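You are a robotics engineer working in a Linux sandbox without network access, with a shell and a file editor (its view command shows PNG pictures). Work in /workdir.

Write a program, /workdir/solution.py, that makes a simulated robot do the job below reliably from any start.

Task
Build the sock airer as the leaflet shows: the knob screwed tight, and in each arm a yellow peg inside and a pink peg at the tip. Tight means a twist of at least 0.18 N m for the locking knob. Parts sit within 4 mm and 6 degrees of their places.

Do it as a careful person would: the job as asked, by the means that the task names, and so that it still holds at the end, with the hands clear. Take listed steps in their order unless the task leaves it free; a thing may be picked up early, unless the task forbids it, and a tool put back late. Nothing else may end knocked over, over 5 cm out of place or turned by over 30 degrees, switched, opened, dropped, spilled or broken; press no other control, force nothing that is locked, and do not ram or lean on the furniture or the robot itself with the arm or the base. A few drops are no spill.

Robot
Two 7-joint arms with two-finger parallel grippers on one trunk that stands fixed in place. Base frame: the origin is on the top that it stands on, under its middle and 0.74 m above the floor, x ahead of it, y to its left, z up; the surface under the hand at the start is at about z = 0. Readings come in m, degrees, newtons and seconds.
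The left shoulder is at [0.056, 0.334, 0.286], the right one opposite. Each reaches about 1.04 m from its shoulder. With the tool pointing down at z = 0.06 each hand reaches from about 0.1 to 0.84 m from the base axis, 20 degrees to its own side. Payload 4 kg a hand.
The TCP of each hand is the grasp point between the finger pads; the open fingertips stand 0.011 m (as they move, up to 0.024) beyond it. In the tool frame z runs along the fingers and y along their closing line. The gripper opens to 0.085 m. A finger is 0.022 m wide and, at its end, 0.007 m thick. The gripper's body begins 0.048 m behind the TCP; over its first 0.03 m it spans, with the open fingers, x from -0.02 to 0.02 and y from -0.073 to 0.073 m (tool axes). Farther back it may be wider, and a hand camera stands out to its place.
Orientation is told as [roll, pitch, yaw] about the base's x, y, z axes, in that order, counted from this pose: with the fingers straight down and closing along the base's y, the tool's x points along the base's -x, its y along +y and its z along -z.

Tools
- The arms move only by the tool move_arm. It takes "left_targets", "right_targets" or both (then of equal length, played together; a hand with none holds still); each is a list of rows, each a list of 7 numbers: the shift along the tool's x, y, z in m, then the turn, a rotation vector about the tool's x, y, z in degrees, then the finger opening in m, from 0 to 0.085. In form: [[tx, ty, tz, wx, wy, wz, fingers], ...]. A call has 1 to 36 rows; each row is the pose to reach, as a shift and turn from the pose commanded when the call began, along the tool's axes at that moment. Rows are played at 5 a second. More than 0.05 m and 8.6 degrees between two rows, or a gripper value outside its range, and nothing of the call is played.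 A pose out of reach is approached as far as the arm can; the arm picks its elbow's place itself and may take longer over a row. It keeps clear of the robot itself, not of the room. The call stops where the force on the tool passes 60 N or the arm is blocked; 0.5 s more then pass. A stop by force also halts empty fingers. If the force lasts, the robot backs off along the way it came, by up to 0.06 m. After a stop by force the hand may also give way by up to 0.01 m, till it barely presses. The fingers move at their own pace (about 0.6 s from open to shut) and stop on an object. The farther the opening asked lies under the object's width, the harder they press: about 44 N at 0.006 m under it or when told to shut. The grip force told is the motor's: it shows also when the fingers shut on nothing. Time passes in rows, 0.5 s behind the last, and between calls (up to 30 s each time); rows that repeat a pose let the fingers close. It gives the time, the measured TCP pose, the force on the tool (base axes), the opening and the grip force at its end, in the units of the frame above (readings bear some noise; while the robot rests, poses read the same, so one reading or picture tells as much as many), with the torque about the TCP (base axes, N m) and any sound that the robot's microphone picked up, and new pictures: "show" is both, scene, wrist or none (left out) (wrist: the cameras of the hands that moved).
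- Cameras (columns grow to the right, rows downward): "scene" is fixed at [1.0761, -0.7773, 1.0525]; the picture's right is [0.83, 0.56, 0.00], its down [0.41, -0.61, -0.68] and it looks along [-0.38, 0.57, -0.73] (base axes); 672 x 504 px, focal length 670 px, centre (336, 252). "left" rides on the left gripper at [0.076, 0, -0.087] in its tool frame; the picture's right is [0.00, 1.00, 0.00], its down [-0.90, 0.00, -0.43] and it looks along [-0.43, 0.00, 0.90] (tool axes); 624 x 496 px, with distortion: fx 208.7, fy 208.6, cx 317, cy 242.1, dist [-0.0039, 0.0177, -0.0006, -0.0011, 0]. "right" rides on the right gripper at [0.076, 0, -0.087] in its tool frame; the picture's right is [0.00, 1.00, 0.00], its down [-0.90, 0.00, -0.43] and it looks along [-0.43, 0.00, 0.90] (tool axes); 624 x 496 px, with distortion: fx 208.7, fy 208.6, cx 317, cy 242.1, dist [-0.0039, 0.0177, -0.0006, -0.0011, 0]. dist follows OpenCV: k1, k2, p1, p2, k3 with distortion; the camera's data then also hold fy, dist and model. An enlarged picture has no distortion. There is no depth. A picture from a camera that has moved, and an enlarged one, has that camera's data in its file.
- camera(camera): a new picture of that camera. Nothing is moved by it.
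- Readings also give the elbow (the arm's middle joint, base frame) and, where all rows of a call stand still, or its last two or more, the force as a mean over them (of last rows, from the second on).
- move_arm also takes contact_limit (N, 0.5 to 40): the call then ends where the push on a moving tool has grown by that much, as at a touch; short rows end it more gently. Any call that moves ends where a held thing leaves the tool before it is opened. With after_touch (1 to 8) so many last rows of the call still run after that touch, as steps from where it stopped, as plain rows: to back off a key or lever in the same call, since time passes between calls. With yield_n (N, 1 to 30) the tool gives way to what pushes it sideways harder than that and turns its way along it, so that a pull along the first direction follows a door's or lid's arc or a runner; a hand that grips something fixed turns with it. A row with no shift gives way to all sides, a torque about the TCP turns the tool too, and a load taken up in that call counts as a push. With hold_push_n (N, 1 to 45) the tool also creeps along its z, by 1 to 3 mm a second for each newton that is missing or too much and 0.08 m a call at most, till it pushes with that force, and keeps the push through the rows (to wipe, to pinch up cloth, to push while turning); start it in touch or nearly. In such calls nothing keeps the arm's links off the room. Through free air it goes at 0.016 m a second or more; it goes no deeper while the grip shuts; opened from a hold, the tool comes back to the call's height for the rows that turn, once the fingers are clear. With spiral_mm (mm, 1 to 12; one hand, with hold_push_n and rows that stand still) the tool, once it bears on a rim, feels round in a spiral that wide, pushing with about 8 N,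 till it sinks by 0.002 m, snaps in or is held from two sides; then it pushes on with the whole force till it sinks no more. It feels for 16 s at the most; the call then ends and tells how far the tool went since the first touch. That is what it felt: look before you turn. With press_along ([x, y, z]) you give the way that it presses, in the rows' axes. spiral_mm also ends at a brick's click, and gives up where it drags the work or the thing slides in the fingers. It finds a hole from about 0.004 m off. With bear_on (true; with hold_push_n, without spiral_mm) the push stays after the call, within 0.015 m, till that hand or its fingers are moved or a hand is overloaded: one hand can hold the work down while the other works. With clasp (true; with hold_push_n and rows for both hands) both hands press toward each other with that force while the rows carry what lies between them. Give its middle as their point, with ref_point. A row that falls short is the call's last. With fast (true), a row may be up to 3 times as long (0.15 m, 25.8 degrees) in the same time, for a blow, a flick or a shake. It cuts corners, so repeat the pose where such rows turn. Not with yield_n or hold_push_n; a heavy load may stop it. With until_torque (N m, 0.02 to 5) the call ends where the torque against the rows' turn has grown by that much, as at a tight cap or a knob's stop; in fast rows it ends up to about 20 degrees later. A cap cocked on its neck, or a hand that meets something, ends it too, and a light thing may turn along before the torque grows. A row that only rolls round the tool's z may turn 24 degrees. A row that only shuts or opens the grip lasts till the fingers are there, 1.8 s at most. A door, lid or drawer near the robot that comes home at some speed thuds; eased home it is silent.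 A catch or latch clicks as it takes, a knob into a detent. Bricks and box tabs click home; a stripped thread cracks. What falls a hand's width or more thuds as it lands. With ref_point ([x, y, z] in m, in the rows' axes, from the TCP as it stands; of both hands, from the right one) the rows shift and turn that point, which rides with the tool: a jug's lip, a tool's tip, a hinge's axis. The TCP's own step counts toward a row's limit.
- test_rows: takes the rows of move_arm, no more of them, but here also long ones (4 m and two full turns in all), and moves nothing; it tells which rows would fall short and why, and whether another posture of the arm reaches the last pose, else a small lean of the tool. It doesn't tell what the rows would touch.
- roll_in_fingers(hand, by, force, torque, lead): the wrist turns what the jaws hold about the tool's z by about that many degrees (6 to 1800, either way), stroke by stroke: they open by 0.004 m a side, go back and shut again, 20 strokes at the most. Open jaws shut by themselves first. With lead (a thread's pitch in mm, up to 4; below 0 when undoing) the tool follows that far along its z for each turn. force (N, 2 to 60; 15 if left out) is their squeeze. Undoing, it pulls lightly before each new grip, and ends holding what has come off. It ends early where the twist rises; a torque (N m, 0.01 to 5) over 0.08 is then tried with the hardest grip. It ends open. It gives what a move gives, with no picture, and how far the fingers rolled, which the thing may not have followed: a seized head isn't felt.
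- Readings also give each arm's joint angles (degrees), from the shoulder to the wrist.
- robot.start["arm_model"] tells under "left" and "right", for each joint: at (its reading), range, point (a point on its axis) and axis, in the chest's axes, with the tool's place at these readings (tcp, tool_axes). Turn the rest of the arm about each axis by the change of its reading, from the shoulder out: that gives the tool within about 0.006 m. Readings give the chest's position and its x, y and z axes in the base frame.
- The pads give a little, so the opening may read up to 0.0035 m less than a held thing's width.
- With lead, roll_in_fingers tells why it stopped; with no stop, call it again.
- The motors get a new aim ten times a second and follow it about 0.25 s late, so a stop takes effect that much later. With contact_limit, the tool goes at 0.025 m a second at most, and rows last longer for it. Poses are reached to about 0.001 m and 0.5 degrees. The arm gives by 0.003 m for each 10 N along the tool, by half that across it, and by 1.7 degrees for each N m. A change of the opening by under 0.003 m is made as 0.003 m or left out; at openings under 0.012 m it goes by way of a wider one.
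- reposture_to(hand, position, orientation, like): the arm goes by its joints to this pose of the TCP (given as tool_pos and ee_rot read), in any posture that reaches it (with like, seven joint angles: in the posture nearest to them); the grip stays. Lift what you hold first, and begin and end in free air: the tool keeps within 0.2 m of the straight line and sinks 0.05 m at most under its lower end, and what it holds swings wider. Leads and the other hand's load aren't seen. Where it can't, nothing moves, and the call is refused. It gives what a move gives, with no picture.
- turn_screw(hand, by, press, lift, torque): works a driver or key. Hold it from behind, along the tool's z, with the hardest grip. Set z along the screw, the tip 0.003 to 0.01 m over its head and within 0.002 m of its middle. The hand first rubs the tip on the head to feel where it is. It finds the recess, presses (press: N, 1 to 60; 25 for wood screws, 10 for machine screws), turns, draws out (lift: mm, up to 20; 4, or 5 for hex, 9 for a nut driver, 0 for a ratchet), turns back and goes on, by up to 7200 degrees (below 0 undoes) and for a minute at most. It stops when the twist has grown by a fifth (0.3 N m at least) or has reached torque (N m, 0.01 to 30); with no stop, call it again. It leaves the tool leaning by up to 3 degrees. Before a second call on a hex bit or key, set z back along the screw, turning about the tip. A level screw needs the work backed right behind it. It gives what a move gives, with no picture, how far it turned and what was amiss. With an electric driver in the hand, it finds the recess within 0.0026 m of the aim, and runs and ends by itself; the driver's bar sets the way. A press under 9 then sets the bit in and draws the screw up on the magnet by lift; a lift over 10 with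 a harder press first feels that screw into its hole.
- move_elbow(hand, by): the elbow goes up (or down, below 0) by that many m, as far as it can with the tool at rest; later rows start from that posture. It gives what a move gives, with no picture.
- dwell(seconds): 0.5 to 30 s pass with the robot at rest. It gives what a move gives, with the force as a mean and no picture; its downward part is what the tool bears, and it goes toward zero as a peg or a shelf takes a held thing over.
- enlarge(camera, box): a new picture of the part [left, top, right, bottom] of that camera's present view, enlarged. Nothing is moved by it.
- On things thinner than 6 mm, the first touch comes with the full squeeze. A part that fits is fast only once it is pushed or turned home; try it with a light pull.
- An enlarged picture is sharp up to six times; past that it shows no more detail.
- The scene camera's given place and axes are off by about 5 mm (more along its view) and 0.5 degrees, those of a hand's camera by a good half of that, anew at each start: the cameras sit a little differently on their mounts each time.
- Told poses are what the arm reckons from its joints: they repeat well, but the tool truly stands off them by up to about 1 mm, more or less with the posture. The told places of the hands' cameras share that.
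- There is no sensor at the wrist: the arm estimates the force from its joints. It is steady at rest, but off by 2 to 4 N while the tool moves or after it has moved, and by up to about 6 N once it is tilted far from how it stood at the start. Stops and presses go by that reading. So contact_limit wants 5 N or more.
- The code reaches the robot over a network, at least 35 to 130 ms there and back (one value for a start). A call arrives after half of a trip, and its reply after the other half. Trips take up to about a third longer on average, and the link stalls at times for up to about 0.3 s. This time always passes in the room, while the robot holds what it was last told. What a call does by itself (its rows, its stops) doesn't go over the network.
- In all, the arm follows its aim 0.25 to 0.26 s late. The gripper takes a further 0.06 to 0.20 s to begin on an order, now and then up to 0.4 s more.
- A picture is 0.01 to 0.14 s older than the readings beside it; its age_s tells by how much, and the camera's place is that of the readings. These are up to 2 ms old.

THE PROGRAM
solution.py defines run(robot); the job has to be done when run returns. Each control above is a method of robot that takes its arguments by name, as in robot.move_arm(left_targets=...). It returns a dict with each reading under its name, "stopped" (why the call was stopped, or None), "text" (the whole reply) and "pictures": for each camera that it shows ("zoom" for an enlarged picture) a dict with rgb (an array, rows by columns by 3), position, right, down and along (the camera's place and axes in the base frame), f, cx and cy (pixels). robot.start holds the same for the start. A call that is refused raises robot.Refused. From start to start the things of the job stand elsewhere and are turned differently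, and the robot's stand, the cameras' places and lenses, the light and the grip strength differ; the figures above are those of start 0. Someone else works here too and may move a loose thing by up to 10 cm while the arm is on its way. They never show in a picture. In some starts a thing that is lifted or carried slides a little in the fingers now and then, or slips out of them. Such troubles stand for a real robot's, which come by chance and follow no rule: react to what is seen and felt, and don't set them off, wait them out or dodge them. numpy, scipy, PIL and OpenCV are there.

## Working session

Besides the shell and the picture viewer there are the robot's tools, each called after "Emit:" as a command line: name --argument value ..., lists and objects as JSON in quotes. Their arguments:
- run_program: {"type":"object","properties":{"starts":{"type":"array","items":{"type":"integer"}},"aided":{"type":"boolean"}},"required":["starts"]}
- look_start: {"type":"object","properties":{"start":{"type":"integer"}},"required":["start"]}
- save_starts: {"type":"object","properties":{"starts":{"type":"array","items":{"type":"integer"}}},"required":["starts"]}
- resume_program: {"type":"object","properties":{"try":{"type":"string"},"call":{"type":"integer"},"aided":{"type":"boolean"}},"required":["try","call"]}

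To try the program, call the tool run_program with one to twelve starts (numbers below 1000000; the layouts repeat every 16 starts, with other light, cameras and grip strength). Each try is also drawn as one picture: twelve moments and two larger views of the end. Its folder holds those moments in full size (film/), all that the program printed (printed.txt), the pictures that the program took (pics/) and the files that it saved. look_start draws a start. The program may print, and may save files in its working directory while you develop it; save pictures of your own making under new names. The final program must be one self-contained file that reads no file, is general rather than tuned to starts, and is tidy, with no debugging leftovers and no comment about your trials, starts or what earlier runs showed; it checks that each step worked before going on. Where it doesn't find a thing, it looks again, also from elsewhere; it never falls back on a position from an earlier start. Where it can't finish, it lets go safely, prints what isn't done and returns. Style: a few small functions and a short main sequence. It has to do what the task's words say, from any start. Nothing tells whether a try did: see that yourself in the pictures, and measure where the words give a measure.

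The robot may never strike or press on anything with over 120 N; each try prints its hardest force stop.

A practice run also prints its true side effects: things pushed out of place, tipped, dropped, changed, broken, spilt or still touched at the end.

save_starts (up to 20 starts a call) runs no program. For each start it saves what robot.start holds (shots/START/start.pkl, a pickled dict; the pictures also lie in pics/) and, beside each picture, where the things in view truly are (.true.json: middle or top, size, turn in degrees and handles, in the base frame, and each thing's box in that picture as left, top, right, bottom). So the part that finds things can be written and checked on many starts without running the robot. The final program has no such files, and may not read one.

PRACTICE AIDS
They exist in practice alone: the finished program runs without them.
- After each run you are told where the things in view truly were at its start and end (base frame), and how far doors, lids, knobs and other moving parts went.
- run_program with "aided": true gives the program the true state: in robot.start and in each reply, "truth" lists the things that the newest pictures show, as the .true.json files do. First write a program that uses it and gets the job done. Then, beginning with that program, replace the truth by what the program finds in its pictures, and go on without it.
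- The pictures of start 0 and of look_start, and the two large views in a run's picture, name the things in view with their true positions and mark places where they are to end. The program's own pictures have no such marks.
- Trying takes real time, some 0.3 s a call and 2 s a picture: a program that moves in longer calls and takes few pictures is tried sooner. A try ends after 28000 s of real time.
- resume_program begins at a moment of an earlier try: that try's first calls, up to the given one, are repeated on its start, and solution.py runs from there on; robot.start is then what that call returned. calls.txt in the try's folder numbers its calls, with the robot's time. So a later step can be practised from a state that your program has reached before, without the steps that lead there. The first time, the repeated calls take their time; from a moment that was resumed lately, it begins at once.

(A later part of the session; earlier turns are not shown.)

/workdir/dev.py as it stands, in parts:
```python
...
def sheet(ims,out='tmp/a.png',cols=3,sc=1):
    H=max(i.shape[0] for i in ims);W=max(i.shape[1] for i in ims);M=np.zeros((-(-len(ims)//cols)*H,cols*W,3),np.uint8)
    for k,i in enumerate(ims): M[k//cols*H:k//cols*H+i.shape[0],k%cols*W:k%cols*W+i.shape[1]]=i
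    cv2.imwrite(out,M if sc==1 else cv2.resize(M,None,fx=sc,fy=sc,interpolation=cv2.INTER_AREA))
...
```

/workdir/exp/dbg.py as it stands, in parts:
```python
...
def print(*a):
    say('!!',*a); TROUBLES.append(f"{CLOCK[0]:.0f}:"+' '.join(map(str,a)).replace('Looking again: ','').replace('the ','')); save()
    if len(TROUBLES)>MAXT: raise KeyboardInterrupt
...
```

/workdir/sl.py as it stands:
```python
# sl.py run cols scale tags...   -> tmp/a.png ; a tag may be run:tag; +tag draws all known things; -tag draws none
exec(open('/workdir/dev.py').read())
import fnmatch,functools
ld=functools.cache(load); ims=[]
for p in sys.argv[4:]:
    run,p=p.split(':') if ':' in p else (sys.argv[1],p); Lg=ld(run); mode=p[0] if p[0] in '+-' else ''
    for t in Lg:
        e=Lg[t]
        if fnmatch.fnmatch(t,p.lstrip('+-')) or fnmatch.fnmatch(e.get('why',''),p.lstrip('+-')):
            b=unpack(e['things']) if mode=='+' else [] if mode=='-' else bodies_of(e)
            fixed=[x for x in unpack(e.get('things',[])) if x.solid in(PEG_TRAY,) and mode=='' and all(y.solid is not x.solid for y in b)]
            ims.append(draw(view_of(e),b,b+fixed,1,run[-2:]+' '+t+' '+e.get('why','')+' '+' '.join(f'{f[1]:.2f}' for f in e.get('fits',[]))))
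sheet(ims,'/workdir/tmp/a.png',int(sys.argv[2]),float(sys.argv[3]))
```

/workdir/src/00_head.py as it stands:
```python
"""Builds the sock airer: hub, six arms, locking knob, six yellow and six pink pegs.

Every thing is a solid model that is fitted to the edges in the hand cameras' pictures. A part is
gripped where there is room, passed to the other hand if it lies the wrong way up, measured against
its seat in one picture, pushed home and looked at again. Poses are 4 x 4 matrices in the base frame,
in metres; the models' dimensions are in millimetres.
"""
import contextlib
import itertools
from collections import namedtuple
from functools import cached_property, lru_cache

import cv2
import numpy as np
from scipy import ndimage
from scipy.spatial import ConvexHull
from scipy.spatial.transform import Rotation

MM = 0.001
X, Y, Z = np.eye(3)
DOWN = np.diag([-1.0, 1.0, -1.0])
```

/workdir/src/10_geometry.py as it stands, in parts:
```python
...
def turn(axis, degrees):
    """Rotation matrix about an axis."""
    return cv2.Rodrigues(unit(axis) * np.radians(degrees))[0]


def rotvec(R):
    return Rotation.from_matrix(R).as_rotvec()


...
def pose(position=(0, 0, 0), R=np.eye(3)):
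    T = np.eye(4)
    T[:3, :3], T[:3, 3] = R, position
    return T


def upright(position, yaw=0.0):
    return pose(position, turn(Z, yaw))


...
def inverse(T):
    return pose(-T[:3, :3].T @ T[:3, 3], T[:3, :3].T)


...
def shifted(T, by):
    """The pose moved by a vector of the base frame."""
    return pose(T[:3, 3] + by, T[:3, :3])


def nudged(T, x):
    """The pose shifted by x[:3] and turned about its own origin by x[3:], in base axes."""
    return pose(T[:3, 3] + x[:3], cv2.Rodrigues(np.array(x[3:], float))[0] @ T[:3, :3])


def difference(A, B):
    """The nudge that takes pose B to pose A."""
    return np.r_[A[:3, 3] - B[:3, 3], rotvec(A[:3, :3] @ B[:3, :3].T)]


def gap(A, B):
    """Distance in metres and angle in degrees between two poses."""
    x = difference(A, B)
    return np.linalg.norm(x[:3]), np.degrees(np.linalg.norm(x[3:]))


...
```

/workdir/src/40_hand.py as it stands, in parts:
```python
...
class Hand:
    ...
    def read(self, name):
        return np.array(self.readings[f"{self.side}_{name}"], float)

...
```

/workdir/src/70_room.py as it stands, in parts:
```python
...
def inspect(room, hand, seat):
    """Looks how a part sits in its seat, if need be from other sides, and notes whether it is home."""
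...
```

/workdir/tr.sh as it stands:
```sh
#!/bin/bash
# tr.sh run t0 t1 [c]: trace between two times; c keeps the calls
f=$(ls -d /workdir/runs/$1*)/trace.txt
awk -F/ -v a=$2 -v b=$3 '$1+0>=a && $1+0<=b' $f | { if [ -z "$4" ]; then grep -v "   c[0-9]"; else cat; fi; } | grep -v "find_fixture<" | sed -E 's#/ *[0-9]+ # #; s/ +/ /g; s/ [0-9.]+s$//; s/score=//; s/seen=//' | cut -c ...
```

```bash
cd /workdir && W=200 ./tr.sh 017_start53 863 894 c
```

```text
 865.8 c541 r 18 travel<go p=[ 543. -174.3 243.9] F=[0.3 0.4 0.1] op=12.0 [ -7. 33. -51. 89. 42. 68. -79.] 
 865.8 fit v152 measure_held<insert pinkPEG p=[ 548.9 -176.9 211.4] yaw=-25.4 tilt=0.3 0.76 43 d=[ 0.1 0.4 -0. 0. 0. -0. ]
 865.8 fit v153 measure_seat<insert ARM p=[ 495.5 -150.8 130.9] yaw=-25.7 tilt=0.3 0.92 171 d=[ 0.5 -0. 0.3 -0.1 -0.2 -0.1]
 867.1 c544 r 1 insert<deliver p=[ 572.4 -187.4 242.1] F=[0.4 0.2 0.8] op=12.0 
 867.1 >> enter right 
 869.0 c545 r 1 enter<insert p=[ 572.5 -188.1 210.8] F=[ 1.1 -0.1 0.8] op=12.0 
 869.9 c546 r 1 trim<enter p=[ 572.7 -188.1 209.1] F=[0.9 1.1 0.2] op=12.0 
 870.7 c547 r 1 trim<enter p=[ 571.9 -187.1 208.3] F=[0.1 0. 1.1] op=12.0 
 871.5 c548 r 1 trim<enter p=[ 572.6 -188.1 208.7] F=[0. 0. 1.5] op=12.0 
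 873.1 c549 r 5 enter<insert p=[ 571.9 -187.9 200.7] F=[ 0.6 0.2 -0.2] op=12.0 
 873.1 << enter True
 873.1 >> push right 
 874.9 c550 r 1 push<insert p=[ 573.4 -186.7 179.2] F=[ 0.3 -0.6 12.6] op=12.0 
 875.8 c551 r 1 push<insert p=[ 573.6 -186.7 172.8] F=[-0.3 -1. 17.6] op=12.0 
 876.6 c552 r 1 push<insert p=[ 573.7 -186.9 172.3] F=[-0.2 -1.8 17.6] op=12.0 
 877.5 c553 r 1 push<insert p=[ 573.9 -186.9 171.9] F=[-0.6 -1.6 19.8] op=12.0 
 877.5 << push 0.005999999999999999
 877.5 fit v154 measure_held<insert pinkPEG p=[ 580. -190. 139.4] yaw=-25.4 tilt=0.7 0.50 30 d=[ 0. -0.2 0. -0.1 -0.3 -0.2]
 877.5 fit v154 measure_held<insert pinkPEG p=[ 580. -189.9 139.4] yaw=-25.7 tilt=0.6 0.51 30 d=[ 0. -0.1 0. 0. -0.3 -0.5]
 877.5 >> leave_in_seat right 
 878.6 c555 r 1 leave_in_seat<insert p=[ 573.6 -187.1 173. ] F=[ 1.2 -0.2 11.3] op=12.0 
 880.5 c556 r 1 fingers<let_go p=[ 574. -186.4 175.5] F=[1.3 0.9 0.9] op=25.5 
 881.5 c557 r 2 let_go<leave_in_seat p=[ 558.6 -180.4 224.8] F=[1.2 0.2 0.7] op=25.5 
 881.5 >> inspect right pink peg
 881.5 fit v155 measure_seat<inspect ARM p=[ 494.9 -150.3 130.8] yaw=-24.9 tilt=0.1 0.73 166 d=[-0.5 0.5 0.2 -0. -0.1 0.7]
 881.5 fit v156 inspect<leave_in_seat pinkPEG p=[ 575.9 -188.2 157.4] yaw=-25.7 tilt=5.3 0.73 74 d=[-2.2 0.9 16.9 -2.2 -4.8 -0.7]
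 881.5 fit v156 inspect<leave_in_seat pinkPEG p=[ 575.9 -188.2 157.4] yaw=-25.7 tilt=5.3 0.73 74 d=[-2.2 0.9 16.8 -2.2 -4.8 -0.7]
 881.5 fit v156 inspect<leave_in_seat pinkPEG p=[ 576. -188.2 157.7] yaw=-25.6 tilt=5.3 0.72 74 d=[-2.2 0.8 6.1 -2.2 -4.8 -0.7]
 881.5 fit v156 inspect<leave_in_seat pinkPEG p=[ 578.4 -188.8 168. ] yaw=-25.6 tilt=3.2 0.49 83 d=[ 0.3 0.2 5.4 -0.6 -3.2 -0.7]
 881.5 fit v156 inspect<leave_in_seat pinkPEG p=[ 579.5 -189.1 172.9] yaw=-25.7 tilt=2.2 0.52 81 d=[ 1.4 -0. -0.7 0.4 -2.2 -0.7]
 881.5 << inspect home False
 881.5 >> drive_home pink peg
 883.5 c560 r 3 travel<go p=[ 575.8 -188.3 256. ] F=[ 0.6 -0.3 -0.1] op=0.0 
 883.5 >> inspect right pink peg
 883.5 fit v157 measure_seat<inspect ARM p=[ 495.2 -150.8 130.5] yaw=-24.9 tilt=0.0 0.67 175 d=[ 0.3 -0.5 -0.1 -0. 0. 0. ]
 883.5 fit v158 inspect<drive_home pinkPEG p=[ 577.3 -189. 161.4] yaw=-24.3 tilt=0.3 0.49 78 d=[-1.2 0.4 4. 0.1 -0.3 0.6]
 883.5 fit v158 inspect<drive_home pinkPEG p=[ 578.1 -189.5 148.1] yaw=-24.9 tilt=0.3 0.44 73 d=[-0.4 -0.1 7.5 -0.2 0.2 0. ]
 883.5 fit v158 inspect<drive_home pinkPEG p=[ 577. -188.8 160.1] yaw=-25.1 tilt=1.9 0.57 78 d=[-1.5 0.7 8.5 -0.5 -1.8 -0.2]
 883.5 fit v158 inspect<drive_home pinkPEG p=[ 578.4 -189.4 163.6] yaw=-25.6 tilt=0.2 0.49 82 d=[-0.1 0.1 1. -0.2 -0.1 -0.7]
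 883.5 fit v158 inspect<drive_home pinkPEG p=[ 578.9 -189.6 164.9] yaw=-25.5 tilt=0.1 0.48 83 d=[ 0.4 -0.2 -8.7 -0.1 0.1 -0.6]
 883.5 << inspect home False
 885.2 c563 r 2 trim<drive_home p=[ 576.3 -187.8 201.9] F=[ 0.2 -1. 0.1] op=0.0 
 886.0 c564 r 1 trim<drive_home p=[ 576.8 -189.3 201.2] F=[1.8 0.3 0. ] op=0.0 
 886.8 c565 r 1 trim<drive_home p=[ 576.3 -188.1 202.4] F=[ 2.3 0.2 -1. ] op=0.0 
 886.8 >> push right 
 888.4 c566 r 1 push<drive_home p=[ 580.1 -190.2 183.9] F=[ 5.1 -2.7 10.3] op=0.0 
 889.3 c567 r 1 push<drive_home p=[ 580.8 -190. 180.1] F=[ 5.2 -3.4 14.5] op=0.0 
 890.1 c568 r 1 push<drive_home p=[ 581.2 -190.3 179. ] F=[ 5.2 -3.1 17.7] op=0.0 
 890.9 c569 r 1 push<drive_home p=[ 581.4 -190.2 178.1] F=[ 4.6 -3.1 19.6] op=0.0 
 890.9 << push 0.00618
 891.9 c570 r 2 drive_home<next_step p=[ 572.7 -187.6 246.6] F=[ 1.1 -0.4 -0.3] op=0.0 
 891.9 >> inspect right pink peg
 891.9 fit v159 measure_seat<inspect ARM p=[ 495.7 -150.8 130.6] yaw=-25.0 tilt=0.1 0.64 175 d=[ 0.4 -0.1 -0. -0.1 0.1 -0.1]
 891.9 fit v160 inspect<drive_home pinkPEG p=[ 578.6 -189.2 164.5] yaw=-25.0 tilt=0.2 0.44 83 d=[-0.3 0.4 4.3 0.1 0.1 0. ]
 891.9 fit v160 inspect<drive_home pinkPEG p=[ 578.6 -189.4 147.8] yaw=-24.6 tilt=0.4 0.43 74 d=[-0.3 0.2 7.2 -0.2 -0.3 0.4]
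 891.9 fit v160 inspect<drive_home pinkPEG p=[ 578.2 -189.1 163.7] yaw=-24.9 tilt=0.2 0.44 83 d=[-0.7 0.5 12.1 -0.1 0.2 0. ]
 891.9 fit v160 inspect<drive_home pinkPEG p=[ 578.8 -189.2 164.6] yaw=-25.0 tilt=0.4 0.44 84 d=[-0.1 0.3 2. 0. -0.4 -0. ]
 891.9 fit v160 inspect<drive_home pinkPEG p=[ 579.2 -189.6 165.8] yaw=-24.9 tilt=0.6 0.48 84 d=[ 0.3 -0. -7.8 -0.4 0.5 0.1]
 891.9 << inspect home False
 891.9 >> drive_home pink peg
 893.4 c573 r 1 travel<go p=[ 579.4 -189.7 264.7] F=[ 0.7 -0.1 -0.4] op=0.0 
 893.4 >> inspect right pink peg
 893.4 fit v161 measure_seat<inspect ARM p=[ 495.8 -150.7 130.6] yaw=-25.0 tilt=0.1 0.64 175 d=[ 0.1 0.1 0. -0.1 0.1 0. ]
 893.4 fit v162 inspect<drive_home pinkPEG p=[ 579. -189.2 165.4] yaw=-25.0 tilt=0.8 0.48 91 d=[-0.1 0.2 -0.4 -0.3 0.7 0. ]
 893.4 fit v162 inspect<drive_home pinkPEG p=[ 578.6 -189.4 147.8] yaw=-24.5 tilt=0.7 0.42 73 d=[-0.5 0.1 7.2 -0.4 0.6 0.5]
 893.4 fit v162 inspect<drive_home pinkPEG p=[ 578.4 -188.9 164. ] yaw=-25.0 tilt=0.2 0.46 78 d=[-0.6 0.6 12.4 0.1 0.2 -0. ]
 893.4 fit v162 inspect<drive_home pinkPEG p=[ 579. -189.2 165.2] yaw=-25.0 tilt=0.6 0.47 84 d=[-0.1 0.2 2.6 -0.6 0.2 0. ]
 893.4 fit v162 inspect<drive_home pinkPEG p=[ 579.4 -189.4 166.3] yaw=-25.0 tilt=1.0 0.47 90 d=[ 0.3 0.1 -7.3 -0.2 1. 0. ]
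 893.4 << inspect home False
```

```bash
cd /workdir && cat > tmp/pushes.py <<'E'
import re,sys,glob
for r in sys.argv[1:]:
    L=open(glob.glob(f'/workdir/runs/{r}*')[0]+'/trace.txt').read().split('\n'); kind=''; cur=None; n=0
    print(r)
    for l in L:
        m=re.search(r'>> (pick_up|drive_home) +(.*)',l)
        if m: kind=m[1][0]+':'+m[2].strip()[:4]
        if '>> push' in l: cur=[l.split('/')[0].strip(),kind]
        m=re.search(r'push<.*p=\[(.*?)\] F=\[(.*?)\]',l)
        if m and cur: cur.append(f"{float(m[1].split()[2]):.0f}/{float(m[2].split()[2]):.0f}N")
        m=re.search(r'fit v\d+ inspect.* p=\[(.*?)\].*tilt=(\S+) score=(\S+)',l)
        if m and cur: cur.append(f"[{float(m[1].split()[2]):.0f} {m[3]}]")
        if '<< inspect' in l and cur:
            if 'arm' not in cur[1] and 'hub' not in cur[1] and n<16: print('  ',*cur,l.split()[-1]); n+=1
            cur=None
E
python3 tmp/pushes.py 017_start48 017_start49 017_start50 017_start53 | cut -c1-150; ls runs/017_start53/film; python3 sl.py 017_start53 3 0.7 v154 v155 v156 v157 v158 v160
```

```text
017_start48
   514.4 p:lock 181/1N [142 0.78] True
   767.3 p:yell 180/5N 176/6N [147 0.88] False
   777.3 d:yell 180/4N 178/5N [141 0.91] True
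   821.8 p:yell 172/8N 171/14N 169/16N 164/12N [142 0.92] True
   860.0 p:yell 174/8N 168/10N [145 0.96] False
   870.5 d:yell 181/6N 179/9N 178/10N 177/10N [144 0.94] False
   878.5 d:yell 180/5N 179/7N 178/7N [143 0.97] False
   885.0 d:yell 180/4N 179/6N 178/7N [143 0.94] False
   892.1 d:yell 180/5N 179/6N 178/8N 178/9N [143 0.93] False
   898.5 d:yell 180/4N 179/6N 178/7N [142 0.96] True
   932.8 p:yell 172/9N 166/11N [142 0.96] True
   964.7 p:yell 173/10N 168/8N [142 0.90] True
   1074.6 p:yell 174/7N 167/10N [145 0.87] False
   1084.8 d:yell 181/6N 178/8N 177/9N [142 0.80] True
   1195.9 p:pink 170/5N 165/6N [148 0.85] False
   1206.0 d:pink 181/5N 178/6N [146 0.86] False
017_start49
   385.6 p:lock 181/1N [140 0.79] True
   599.4 p:yell 174/11N 169/11N [141 0.92] True
   635.7 p:yell 172/6N 169/10N 168/12N [141 0.97] True
   669.8 p:yell 177/10N 169/12N [140 0.97] True
   702.8 p:yell 174/9N 170/11N [141 0.93] True
   732.3 p:yell 172/6N 170/7N [142 0.88] True
   787.7 p:yell 174/15N 168/16N [142 0.96] True
   826.2 p:pink 172/11N 167/12N [141 0.76] True
   861.2 p:pink 176/11N 168/11N [140 0.69] [140 0.69] [140 0.73] [158 0.23] [159 0.22] True
   897.7 p:pink 171/6N 169/9N 169/11N [141 0.76] True
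   925.0 p:pink 174/12N 167/11N [141 0.77] True
   956.1 p:pink 173/6N 168/3N [140 0.84] True
   985.6 p:pink 181/11N 172/10N [142 0.79] True
017_start50
   482.6 p:lock 180/4N [148 0.79] False
   717.0 p:yell 170/6N 168/8N 168/11N [142 0.96] True
   764.5 p:yell 185/26N 168/26N [147 0.62] [146 0.62] [147 0.61] [164 0.30] [165 0.30] False
   876.5 p:yell 179/14N 171/14N [140 0.91] True
   915.6 p:yell 176/13N 169/15N 169/17N [141 0.93] True
   952.6 p:yell 176/11N 170/10N [141 0.93] True
   985.0 p:yell 174/9N 168/12N 168/14N [141 0.94] True
   1028.5 p:yell 171/7N 167/9N 167/10N [142 0.98] True
017_start53
   379.1 p:lock 181/5N [141 0.78] True
   597.3 p:yell 180/20N 177/35N 160/23N [140 0.88] True
   641.5 p:yell 177/14N 176/26N 174/35N 160/25N [141 0.97] True
   678.9 p:yell 171/7N 167/7N [141 0.94] True
   709.0 p:yell 172/10N 166/11N [142 0.94] True
   741.4 p:yell 173/10N 170/11N [141 0.89] True
   815.9 p:yell 178/14N 172/14N [152 0.90] False
   827.6 d:yell 184/12N 182/21N 180/28N 179/31N 178/35N [145 0.93] False
   837.5 d:yell 182/11N 179/14N 178/15N [142 0.93] True
   873.1 p:pink 179/13N 173/18N 172/18N 172/20N [157 0.73] [157 0.73] [158 0.72] [168 0.49] [173 0.52] False
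   886.8 d:pink 184/10N 180/14N 179/18N 178/20N [164 0.44] [148 0.43] [164 0.44] [165 0.44] [166 0.48] False
   896.9 d:pink 184/11N 180/15N 179/18N 178/20N [165 0.44] [156 0.44] [163 0.45] [164 0.43] [166 0.42] False
   907.1 d:pink 184/10N 180/14N 179/16N 178/20N [164 0.48] [156 0.43] [163 0.47] [164 0.49] [165 0.44] False
   917.4 d:pink 184/9N 180/13N 178/18N 178/19N [164 0.47] [156 0.43] [163 0.49] [164 0.49] [168 0.44] False
   927.6 d:pink 184/8N 180/14N 179/17N 178/19N [164 0.44] [149 0.41] [163 0.47] [164 0.44] [165 0.43] False
   937.8 d:pink 184/10N 180/16N 178/20N 178/19N [164 0.45] [149 0.42] [163 0.46] [164 0.44] [165 0.43] False
00_0s.png
01_43s.png
02_84s.png
03_122s.png
04_176s.png
05_247s.png
06_444s.png
07_690s.png
08_900s.png
09_1052s.png
10_1229s.png
11_1373s.png
```

View /workdir/tmp/a.png

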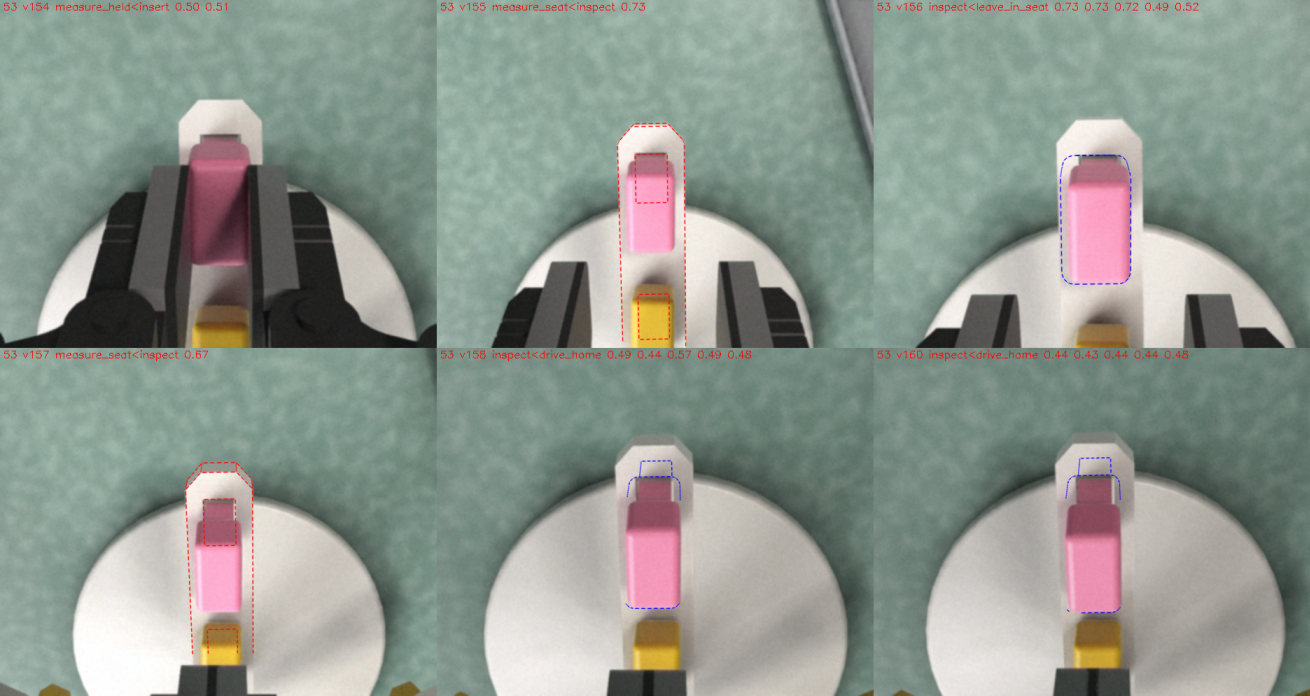

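```bash
cd /workdir && sed -n '547,551p' runs/017_start53/calls.txt | cut -c1-200; ./tr.sh 017_start53 595 604 c | grep " c[0-9]"; ./tr.sh 017_start53 640 648 c | grep " c[0-9]";  ./tr.sh 017_start50 758 772 c | grep " c[0-9]"; ls exp
```

```text
547 870.7 s move_arm
548 871.5 s move_arm
549 873.1 s move_arm
550 874.9 s move_arm
551 875.8 s move_arm
 595.1 c316 r 1 trim<enter p=[ 538.6 -172.8 204.9] F=[0.5 0. 0. ] op=12.0 
 595.9 c317 r 1 trim<enter p=[ 539. -173.9 204.9] F=[-0.5 -0.9 0.3] op=12.0 
 597.3 c318 r 4 enter<insert p=[ 539.3 -172.9 197.8] F=[0.8 0.1 1.6] op=12.0 
 599.1 c319 r 1 push<insert p=[ 540.7 -173.1 179.7] F=[-2.6 -1.7 20.5] op=12.0 
 600.2 c320 r 1 push<insert p=[ 542.4 -173.3 176.6] F=[-3.8 -3.8 34.6] op=12.0 
 601.2 c321 r 1 push<insert p=[ 542.8 -173.8 160.5] F=[-1. -2.8 23. ] op=12.0 
 602.2 c323 r 1 leave_in_seat<insert p=[ 542.5 -173.4 161.7] F=[ 2. 0. 14.3] op=12.0 
 641.5 c350 l 5 enter<insert p=[534.9 -99.6 196.2] F=[-0.3 0.3 1.3] op=12.0 
 643.3 c351 l 1 push<insert p=[ 535.8 -100.1 177.2] F=[-3.4 0.2 14.4] op=12.0 
 644.3 c352 l 1 push<insert p=[536. -99.6 175.7] F=[-3.5 4.8 26. ] op=12.0 
 645.3 c353 l 1 push<insert p=[536.9 -99.3 173.8] F=[-4.1 4.5 35. ] op=12.0 
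 646.2 c354 l 1 push<insert p=[536.7 -99.2 160. ] F=[-3.8 2.9 25. ] op=12.0 
 647.2 c356 l 1 leave_in_seat<insert p=[536.6 -99.3 161.3] F=[-2.5 1.1 18.4] op=12.0 
 758.1 c437 r 1 insert<deliver p=[ 637.5 -101.3 233.3] F=[-1.5 3. 1.7] op=12.1 
 760.2 c438 r 1 enter<insert p=[ 638.1 -101.5 199.5] F=[0.4 1.2 1.4] op=12.1 
 761.1 c439 r 1 trim<enter p=[ 638. -101.3 197.4] F=[0.6 1.2 0.6] op=12.1 
 762.0 c440 r 1 trim<enter p=[ 637.7 -101.5 197.9] F=[0. 0.7 1.7] op=12.1 
 762.9 c441 r 1 trim<enter p=[ 638. -101.4 198.4] F=[-0.5 0.9 -1.3] op=12.1 
 764.5 c442 r 5 enter<insert p=[ 637.5 -101.7 191.6] F=[ 0.9 -0.3 5.5] op=12.1 
 766.0 c443 r 1 push<insert p=[640.3 -99.6 185.4] F=[-2.8 -1. 25.8] op=12.1 
 767.3 c444 r 1 push<insert p=[ 638. -100.8 167.8] F=[-4.2 -0.1 26.3] op=12.1 
 768.5 c446 r 1 leave_in_seat<insert p=[ 637.1 -100.6 168. ] F=[-3.7 0.5 17.8] op=12.1 
 770.6 c447 r 1 fingers<let_go p=[637.4 -99.9 169.7] F=[0.3 0.4 0.3] op=25.7 
 771.7 c448 r 2 let_go<leave_in_seat p=[ 591.4 -106.9 197. ] F=[ 2. 1.8 -0.4] op=25.7 
base.py
dbg.py
e1.py
e2.py
g1.py
kin.py
p0.py
p1.py
p2.py
p3.py
p4.py
s1.py
s2.py
state.py
```

```bash
cd /workdir && cat > exp/q1.py <<'E'
def run(robot):
    np.set_printoptions(precision=1,suppress=True,linewidth=200)
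    R=dict(robot.start); out=open('q.txt','w')
    def T(): return pose(R['right_tool_pos'],Rotation.from_euler('xyz',R['right_ee_rot'],True).as_matrix()@DOWN)
    def go(G,**k):
        D=inverse(T())@G; row=[*map(float,np.r_[D[:3,3],np.degrees(rotvec(D[:3,:3]))]),0.0]
        R.update(robot.move_arm(right_targets=[row]*3,**k))
        print(f"{G[2,3]*1e3:.1f}",T()[:3,3]*1e3,np.array(R['right_ee_rot']),np.array(R['right_wrist_force']),np.array(R['right_moment'])*100,R.get('sound',''),R['stopped'] or '',file=out,flush=True)
    def shot(n):
        p=robot.start['pictures']['scene'] if 0 else None
        P=np.array([0.52,-0.16,0.09])-[1.0761,-0.7773,1.0525]; u=336+670*(P@[0.83,0.56,0])/(P@[-0.38,0.57,-0.73]); v=252+670*(P@[0.41,-0.61,-0.68])/(P@[-0.38,0.57,-0.73])
        cv2.imwrite(f'q{n}.png',robot.enlarge(camera='scene',box=[int(u-80),int(v-60),int(u+80),int(v+60)])['pictures']['zoom']['rgb'][:,:,::-1])
    A=T(); shot(0)
    for k in range(1,30):
        go(shifted(A,-Z*0.0018*k))
        if k%6==0: shot(k)
        if R['right_wrist_force'][2]>33: break
    shot(99)
    for j in range(k-3,-1,-3): go(shifted(A,-Z*0.0018*j))
    shot(100)
E
cat src/00_head.py src/10_geometry.py exp/q1.py > solution.py
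```

```text
(no output)
```

Emit:
resume_program --try "017_start53" --call 549

```text
start 53: the program ran to its end; ended at 906 s after 34 calls; force stops 0; side effects: airer peg pink2 is still touched; picture: runs/018_start53/film.png
truly, at the start (base frame, m): airer stand middle [0.473, -0.141, 0.077], turned -24.0 degrees; airer hub middle [0.445, 0.145, 0.017], turned 90.0 degrees; airer arm middle [0.629, -0.398, 0.023], turned 84.0 degrees; yellow sock peg middle [0.615, 0.129, 0.029], turned 90.0 degrees; pink sock peg middle [0.615, 0.173, 0.029], turned 90.0 degrees; airer arm middle [0.583, -0.393, 0.023], turned 84.0 degrees; yellow sock peg middle [0.615, 0.217, 0.029], turned 90.0 degrees; pink sock peg middle [0.61, 0.322, 0.024], turned 33.0 degrees; airer arm middle [0.537, -0.388, 0.023], turned 84.0 degrees; yellow sock peg middle [0.57, 0.173, 0.029], turned 90.0 degrees; pink sock peg middle [0.57, 0.129, 0.029], turned 90.0 degrees; airer arm middle [0.482, -0.443, 0.02], turned 96.0 degrees; yellow sock peg middle [0.57, 0.261, 0.029], turned 90.0 degrees; pink sock peg middle [0.57, 0.217, 0.029], turned 90.0 degrees; airer arm middle [0.446, -0.377, 0.023], turned 84.0 degrees; yellow sock peg middle [0.53, 0.093, 0.028], turned 169.0 degrees
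truly, at the end (base frame, m): airer stand middle [0.478, -0.143, 0.081], turned -25.0 degrees; airer hub middle [0.477, -0.142, 0.121], turned 35.0 degrees; airer arm middle [0.542, -0.173, 0.136], turned -25.0 degrees; yellow sock peg middle [0.471, -0.07, 0.135], turned 96.0 degrees; pink sock peg middle [0.613, 0.173, 0.029], turned 90.0 degrees; airer arm middle [0.471, -0.069, 0.127], turned 94.0 degrees; yellow sock peg middle [0.411, -0.111, 0.134], turned 154.0 degrees; pink sock peg middle [0.61, 0.322, 0.024], turned 33.0 degrees; airer arm middle [0.416, -0.184, 0.128], turned -145.0 degrees; yellow sock peg middle [0.416, -0.184, 0.135], turned 33.0 degrees; pink sock peg middle [0.578, -0.19, 0.162], turned -25.0 degrees; airer arm middle [0.483, -0.215, 0.13], turned -85.0 degrees; yellow sock peg middle [0.537, -0.101, 0.137], turned -145.0 degrees; pink sock peg middle [0.568, 0.217, 0.029], turned 90.0 degrees; airer arm middle [0.41, -0.111, 0.126], turned 154.0 degrees; yellow sock peg middle [0.541, -0.173, 0.143], turned 153.0 degrees
```

```bash
cd /workdir && cat runs/018_start53/q.txt | cut -c1-150; python3 -c "
exec(open('dev.py').read())
import os
fs=sorted(glob.glob('runs/018_start53/q*.png'),key=lambda f:int(os.path.basename(f)[1:-4])); print(fs)
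sheet([cv2.imread(f) for f in fs],'tmp/a.png',3,0.7)"
```

```text
198.7 [ 572.2 -187.9  199.3] [  1.   14.8 154.8] [ 0.9 -0.1  1.8] [3. 2. 1.]  
196.9 [ 572.3 -188.1  196.8] [  1.   14.7 154.8] [ 1.3 -1.   1.4] [19.  1.  3.]  
195.1 [ 572.3 -187.9  195.1] [  1.   14.8 154.8] [ 1.5 -0.1  3.5] [-1.  1.  1.]  
193.3 [ 572.6 -187.9  194. ] [  1.   14.8 154.8] [ 1.6 -0.1  3.8] [ 5.  8. -2.]  
191.5 [ 572.7 -187.9  192.3] [  0.9  14.8 154.8] [ 2.2 -0.6  4.7] [  7.  26. -12.]  
189.7 [ 572.9 -188.1  190.2] [  0.9  15.  154.7] [2.7 0.3 4.8] [-10.   9. -20.]  
187.9 [ 573.  -187.7  188.6] [  1.1  15.  154.7] [2.1 0.2 6.4] [-19. -14. -16.]  
186.1 [ 572.8 -188.1  187.1] [  1.1  15.2 154.6] [ 2.6 -0.2  7.7] [ -4. -14.  -5.]  
184.3 [ 572.7 -188.3  185.3] [  0.9  15.2 154.9] [ 4.  -1.3  9.1] [-16.  -6. -10.]  
182.5 [ 573.4 -187.9  183.6] [  0.8  14.8 154.7] [ 4.2 -2.4 10.5] [ -9. -27.  -2.]  
180.7 [ 573.4 -188.   182.6] [  0.9  15.  155. ] [ 6.8 -2.4 12.5] [ -9. -31.  -4.]  
178.9 [ 573.  -187.9  181.2] [  1.2  15.1 154.7] [ 6.3 -2.2 15.2] [ -9. -56. -13.]  
177.1 [ 573.2 -188.4  176.5] [  1.   14.8 154.7] [ 8.4 -4.1 15.7] [ -1. -46.  -1.]  
175.3 [ 573.1 -188.7  176. ] [  0.9  14.9 154.7] [ 9.4 -4.  15.8] [  2. -45.   5.]  
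173.5 [ 572.8 -188.4  173.9] [  0.9  15.1 154.6] [ 9.1 -2.8 17.5] [-29. -59.  -3.]  
171.7 [ 572.7 -187.9  171.7] [  0.9  15.1 154.6] [ 9.6 -4.3 16.5] [ -6. -61.  -2.]  
169.9 [ 573.2 -188.   171.3] [  1.   14.5 155.1] [12.3 -3.4 16.3] [-32. -58. -13.]  
168.1 [ 573. -188.  171.] [  0.9  14.6 154.6] [12.2 -5.  20.5] [-27. -35.   1.]  
166.3 [ 573.2 -188.2  169.5] [  0.9  14.8 154.7] [11.2 -5.5 26.8] [ -7. -11.  -3.]  
164.5 [ 573.8 -188.   167.5] [  0.8  15.1 154.7] [14.1 -6.1 31.7] [-21.  -2.  -2.]  
162.7 [ 574.5 -188.2  165.1] [  1.1  15.  154.8] [16.  -7.3 34.1] [-10.  -8.   7.]  
168.1 [ 574.1 -188.6  165.5] [  0.7  15.2 154.6] [19.3 -6.1 29.5] [-22. -48.  -6.]  
173.5 [ 570.  -187.9  167.5] [  1.1  15.1 155. ] [17.6 -6.7 19. ] [ -20. -107.  -19.]  
178.9 [ 566.2 -186.3  170.5] [  2.   13.3 155.5] [ 9.6 -3.7  9.7] [-22. -46. -19.]  
184.3 [ 566.2 -185.2  177.9] [  1.3  13.4 155.4] [ 0.1 -0.6  1. ] [  1. -10.  -5.]  
189.7 [ 569.4 -185.8  186.5] [  0.9  13.9 154.7] [-4.2  2.4 -3.2] [-13.  37. -16.]  
195.1 [ 575.2 -190.   193.4] [  1.   16.  154.7] [ -1.1   1.1 -10.2] [ -7.  -9. -21.]  
200.5 [ 572.6 -187.9  201.2] [  0.9  15.  154.7] [ -1.5   0.5 -11.3] [-12. -40. -19.]  
['runs/018_start53/q0.png', 'runs/018_start53/q6.png', 'runs/018_start53/q12.png', 'runs/018_start53/q18.png', 'runs/018_start53/q99.png', 'runs/018_start53/q100.png']
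```

View /workdir/tmp/a.png

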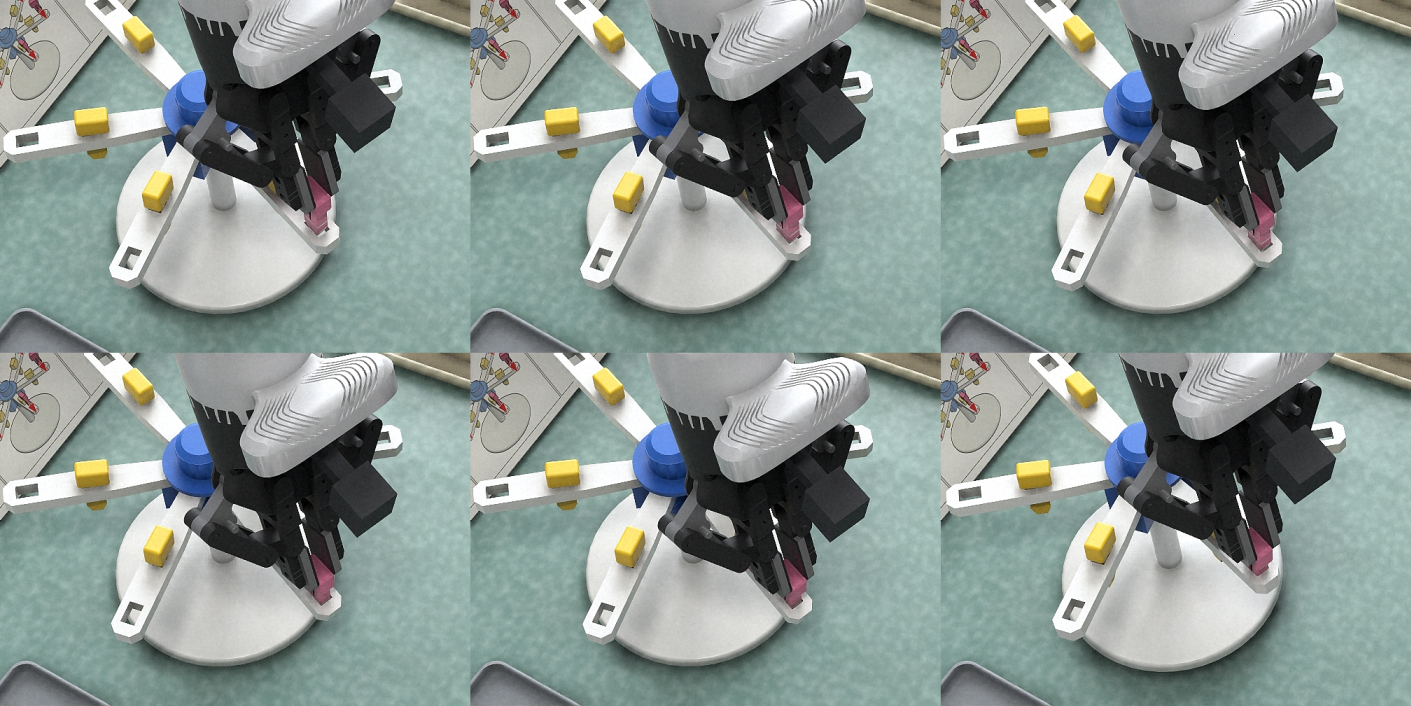

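```bash
cd /workdir && python3 -c "
exec(open('dev.py').read())
import os
fs=sorted(glob.glob('runs/018_start53/q*.png'),key=lambda f:int(os.path.basename(f)[1:-4]))
sheet([cv2.resize(cv2.imread(f)[220:420,370:530],None,fx=2.6,fy=2.6,interpolation=cv2.INTER_CUBIC) for f in fs],'tmp/a.png',3,1)"
```

```text
(no output)
```

View /workdir/tmp/a.png

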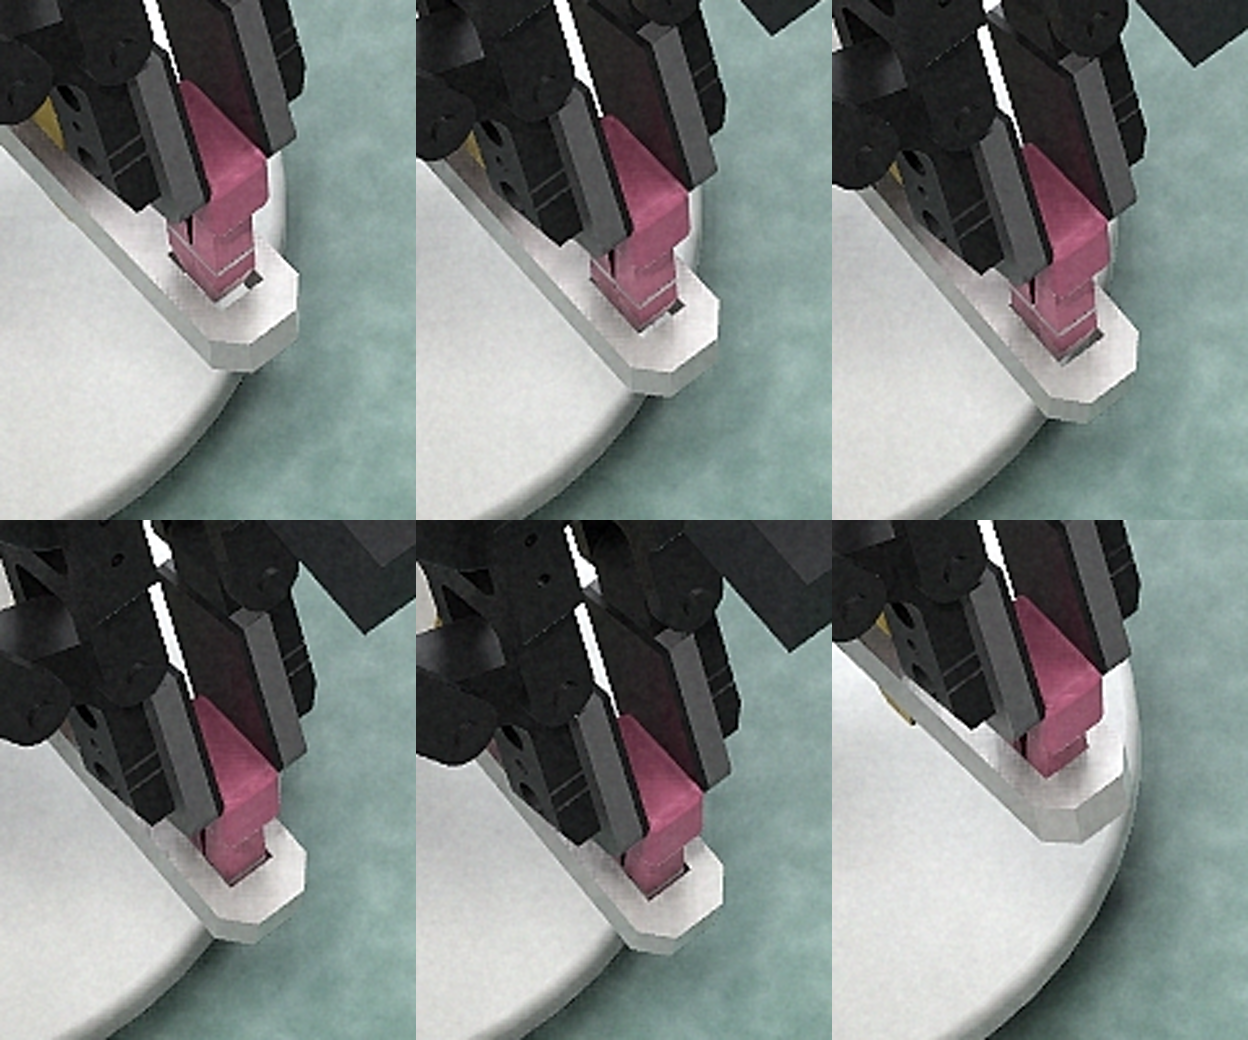

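```bash
cd /workdir && cat > exp/q2.py <<'E'
def run(robot):
    np.set_printoptions(precision=1,suppress=True,linewidth=200)
    R=dict(robot.start); out=open('q.txt','w')
    def T(): return pose(R['right_tool_pos'],Rotation.from_euler('xyz',R['right_ee_rot'],True).as_matrix()@DOWN)
    def F(): return np.array(R['right_wrist_force'])
    def go(G,op=0.0,note='',**k):
        n=int(np.ceil(gap(G,T())[0]/0.04+1e-6)); rows=[]
        for i in range(1,n+1):
            D=inverse(T())@nudged(T(),difference(G,T())*i/n); rows.append([*map(float,np.r_[D[:3,3],np.degrees(rotvec(D[:3,:3]))]),op])
        R.update(robot.move_arm(right_targets=rows,**k))
        print(f"{G[2,3]*1e3:.1f}",T()[:3,3]*1e3,np.array(R['right_ee_rot']),F(),np.array(R['right_moment'])*100,note,R['stopped'] or '',file=out,flush=True)
    def shot(n):
        P=np.array([0.52,-0.16,0.09])-[1.0761,-0.7773,1.0525]; u=336+670*(P@[0.83,0.56,0])/(P@[-0.38,0.57,-0.73]); v=252+670*(P@[0.41,-0.61,-0.68])/(P@[-0.38,0.57,-0.73])
        cv2.imwrite(f'q{n}.png',robot.enlarge(camera='scene',box=[int(u-80),int(v-60),int(u+80),int(v+60)])['pictures']['zoom']['rgb'][:,:,::-1])
    arm=upright((0.4955,-0.1508,0.1306),-25.7); hinge=arm@pose((0.008,0,0)); A=T(); rest=F(); lever=0.084
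    tilt=0; depth=0; aside=np.zeros(2); n=0
    for k in range(22):
        frame=hinge@pose(R=turn(Y,tilt)); f=(F()-rest)@frame[:3,:3]
        if f[2]>24: break
        want=np.clip(f[2]*lever/0.11,0,7.5); new=min(max(want,tilt),tilt+2)
        depth+=max(0.003-np.radians(new-tilt)*lever,0); tilt=new
        aside+=np.sign(f[:2])*np.maximum(abs(f[:2])-1,0)*0.2e-3
        go(hinge@pose(R=turn(Y,tilt))@pose((*aside,-depth))@inverse(hinge)@A,note=f'tilt {tilt:.1f} depth {depth*1e3:.1f} aside {aside*1e3} f {f}')
        if k%4==3 and n<4: shot(n:=n+1)
    shot(50)
    go(hinge@pose((*aside*0,-min(depth,0.0275)))@inverse(hinge)@A)
    go(T(),0.025); go(T(),0.025); go(shifted(T(),-0.05*T()[:3,2]),0.025); shot(100)
E
cat > tmp/q.sh <<'E'
d=$(ls -d runs/* | tail -1); cut -c1-170 $d/q.txt; python3 -c "
exec(open('dev.py').read())
import os
fs=sorted(glob.glob('$d/q*.png'),key=lambda f:int(os.path.basename(f)[1:-4]))
sheet([cv2.resize(cv2.imread(f)[220:420,370:530],None,fx=1.4,fy=1.4,interpolation=cv2.INTER_CUBIC) for f in fs],'tmp/a.png',6,1)"
E
cat src/00_head.py src/10_geometry.py exp/q2.py > solution.py
```

```text
(no output)
```

Emit:
resume_program --try "017_start53" --call 549

```text
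start 53: the program ran to its end; ended at 891 s after 28 calls; force stops 0; side effects: none; picture: runs/019_start53/film.png
truly, at the start (base frame, m): airer stand middle [0.473, -0.141, 0.077], turned -24.0 degrees; airer hub middle [0.445, 0.145, 0.017], turned 90.0 degrees; airer arm middle [0.629, -0.398, 0.023], turned 84.0 degrees; yellow sock peg middle [0.615, 0.129, 0.029], turned 90.0 degrees; pink sock peg middle [0.615, 0.173, 0.029], turned 90.0 degrees; airer arm middle [0.583, -0.393, 0.023], turned 84.0 degrees; yellow sock peg middle [0.615, 0.217, 0.029], turned 90.0 degrees; pink sock peg middle [0.61, 0.322, 0.024], turned 33.0 degrees; airer arm middle [0.537, -0.388, 0.023], turned 84.0 degrees; yellow sock peg middle [0.57, 0.173, 0.029], turned 90.0 degrees; pink sock peg middle [0.57, 0.129, 0.029], turned 90.0 degrees; airer arm middle [0.482, -0.443, 0.02], turned 96.0 degrees; yellow sock peg middle [0.57, 0.261, 0.029], turned 90.0 degrees; pink sock peg middle [0.57, 0.217, 0.029], turned 90.0 degrees; airer arm middle [0.446, -0.377, 0.023], turned 84.0 degrees; yellow sock peg middle [0.53, 0.093, 0.028], turned 169.0 degrees
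truly, at the end (base frame, m): airer stand middle [0.473, -0.141, 0.077], turned -24.0 degrees; airer hub middle [0.473, -0.141, 0.118], turned 34.0 degrees; airer arm middle [0.54, -0.173, 0.125], turned -26.0 degrees; yellow sock peg middle [0.469, -0.068, 0.134], turned 95.0 degrees; pink sock peg middle [0.613, 0.173, 0.029], turned 90.0 degrees; airer arm middle [0.469, -0.068, 0.125], turned 94.0 degrees; yellow sock peg middle [0.408, -0.11, 0.134], turned 154.0 degrees; pink sock peg middle [0.61, 0.322, 0.024], turned 33.0 degrees; airer arm middle [0.413, -0.183, 0.125], turned -145.0 degrees; yellow sock peg middle [0.414, -0.183, 0.133], turned 34.0 degrees; pink sock peg middle [0.577, -0.191, 0.132], turned -25.0 degrees; airer arm middle [0.479, -0.214, 0.125], turned -86.0 degrees; yellow sock peg middle [0.534, -0.1, 0.133], turned -145.0 degrees; pink sock peg middle [0.568, 0.217, 0.029], turned 90.0 degrees; airer arm middle [0.407, -0.11, 0.126], turned 155.0 degrees; yellow sock peg middle [0.539, -0.173, 0.132], turned 153.0 degrees
```

```bash
cd /workdir && bash tmp/q.sh
```

```text
197.5 [ 572.4 -187.9  197.9] [  1.   14.7 154.8] [-0.1  0.1  1.9] [ 2. -2.  7.] tilt 0.0 depth 3.0 aside [0. 0.] f [0. 0. 0.] 
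194.6 [ 573.3 -188.1  195. ] [  1.   14.1 154.8] [0.4 0.1 0.6] [-18. -11.  -1.] tilt 0.8 depth 4.8 aside [0. 0.] f [-0.2  0.1  1.1] 
191.6 [ 573.4 -188.   193.4] [  1.   14.  154.8] [ 0.  -0.2  3.2] [ -9. -18. -13.] tilt 0.8 depth 7.8 aside [0. 0.] f [ 0.3  0.4 -0.2] 
188.7 [ 574.6 -188.7  189.9] [  0.9  13.  154.7] [2.3 0.8 7.3] [-35.   6.  -4.] tilt 1.8 depth 9.3 aside [0. 0.] f [ 0.  -0.1  2.4] 
185.8 [ 576.5 -190.4  186.8] [  0.8  11.3 154.6] [ 1.8 -0.7  7.5] [  4. -14.  -9.] tilt 3.8 depth 9.4 aside [0.1 0.2] f [1.5 1.8 6.6] 
182.8 [ 578.2 -190.   183.9] [  1.1  10.  154.9] [ 3.2 -1.9 10.9] [-28. -17.  11.] tilt 5.2 depth 10.4 aside [0.2 0.2] f [1.4 0.2 6.8] 
179.8 [ 580.2 -191.1  181.5] [  0.8   7.6 154.6] [ 5.  -2.2 12.2] [-8. -8. -8.] tilt 7.2 depth 10.4 aside [0.5 0.2] f [ 2.7 -0.2 10.4] 
176.8 [ 579.6 -191.5  176.9] [  0.8   7.5 155. ] [ 5.3 -1.4 11.9] [ -7. -11.  -8.] tilt 7.5 depth 13.0 aside [1.1 0.2] f [ 3.9  0.3 12. ] 
173.7 [ 579.7 -191.4  173.6] [  0.9   7.2 154.9] [ 4.6 -1.6 12.7] [-4.  4. -5.] tilt 7.5 depth 16.0 aside [1.7 0.2] f [ 3.8  1.1 11.7] 
170.7 [ 579.4 -190.9  171. ] [  0.9   7.2 154.9] [ 4.9 -2.2 12.7] [ 5.  8. -6.] tilt 7.5 depth 19.0 aside [2.1 0.2] f [ 3.2  0.6 12.4] 
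167.6 [ 578.8 -190.6  167.8] [  1.4   7.3 154.3] [ 3.1 -0.8 13. ] [  8. -10.   2.] tilt 7.5 depth 22.0 aside [2.7 0.2] f [ 3.7  0.2 12.5] 
164.7 [ 578.8 -190.5  163.1] [  0.7   7.2 154.9] [ 0.3 -0.3 12.9] [  0. -14.  -4.] tilt 7.5 depth 25.0 aside [2.8 0.2] f [ 1.5  0.7 12.5] 
161.7 [ 578.8 -190.5  162.5] [  0.7   7.2 154.9] [ 1.  -0.3 12.9] [  0. -18.   0.] tilt 7.5 depth 28.0 aside [2.7 0.2] f [-1.2 -0.1 12. ] 
158.7 [ 578.3 -190.6  158.4] [  1.1   6.8 155. ] [ 0.2  1.6 12.5] [-10.  -7.   5.] tilt 7.5 depth 31.0 aside [2.7 0.2] f [-0.6  0.3 12.1] 
155.8 [ 578.3 -189.9  156.4] [  1.2   7.4 155. ] [-1.4  2.2 12.6] [-31.   6.   9.] tilt 7.5 depth 34.0 aside [2.5 0.3] f [-2.1  1.6 11.5] 
152.9 [ 578.4 -190.   155.8] [  0.8   7.3 154.6] [-0.4  0.4 17.9] [-21.  24.   4.] tilt 7.5 depth 37.0 aside [1.9 0.4] f [-3.8  1.5 11.4] 
149.9 [ 578.5 -189.9  153.8] [  0.6   7.4 154.5] [ 2.1 -1.1 23.1] [ 6. 18. -4.] tilt 7.5 depth 40.0 aside [1.6 0.4] f [-2.8  0.3 16.9] 
147.0 [ 579.  -189.6  150.8] [  0.8   7.7 154.9] [ 2.9 -1.4 29.3] [ 4. 20.  2.] tilt 7.5 depth 43.0 aside [1.6 0.4] f [-0.6  0.  22.4] 
173.0 [ 572.6 -191.1  159.8] [  0.8  15.3 154.4] [ 9.7 -1.5  6.4] [ -8. -32. -18.]  
159.8 [ 572.3 -190.6  161.1] [  0.9  15.6 154.5] [0.9 0.8 0. ] [-16.  11.  -6.]  
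161.1 [ 572.4 -190.6  161.6] [  0.9  15.6 154.5] [ 1.   0.7 -0.2] [-15.  12.  -6.]  
209.8 [ 556.6 -182.5  203.3] [  1.7  14.3 154.7] [ 2.   1.1 -0.3] [-20.  27.  -6.]  
```

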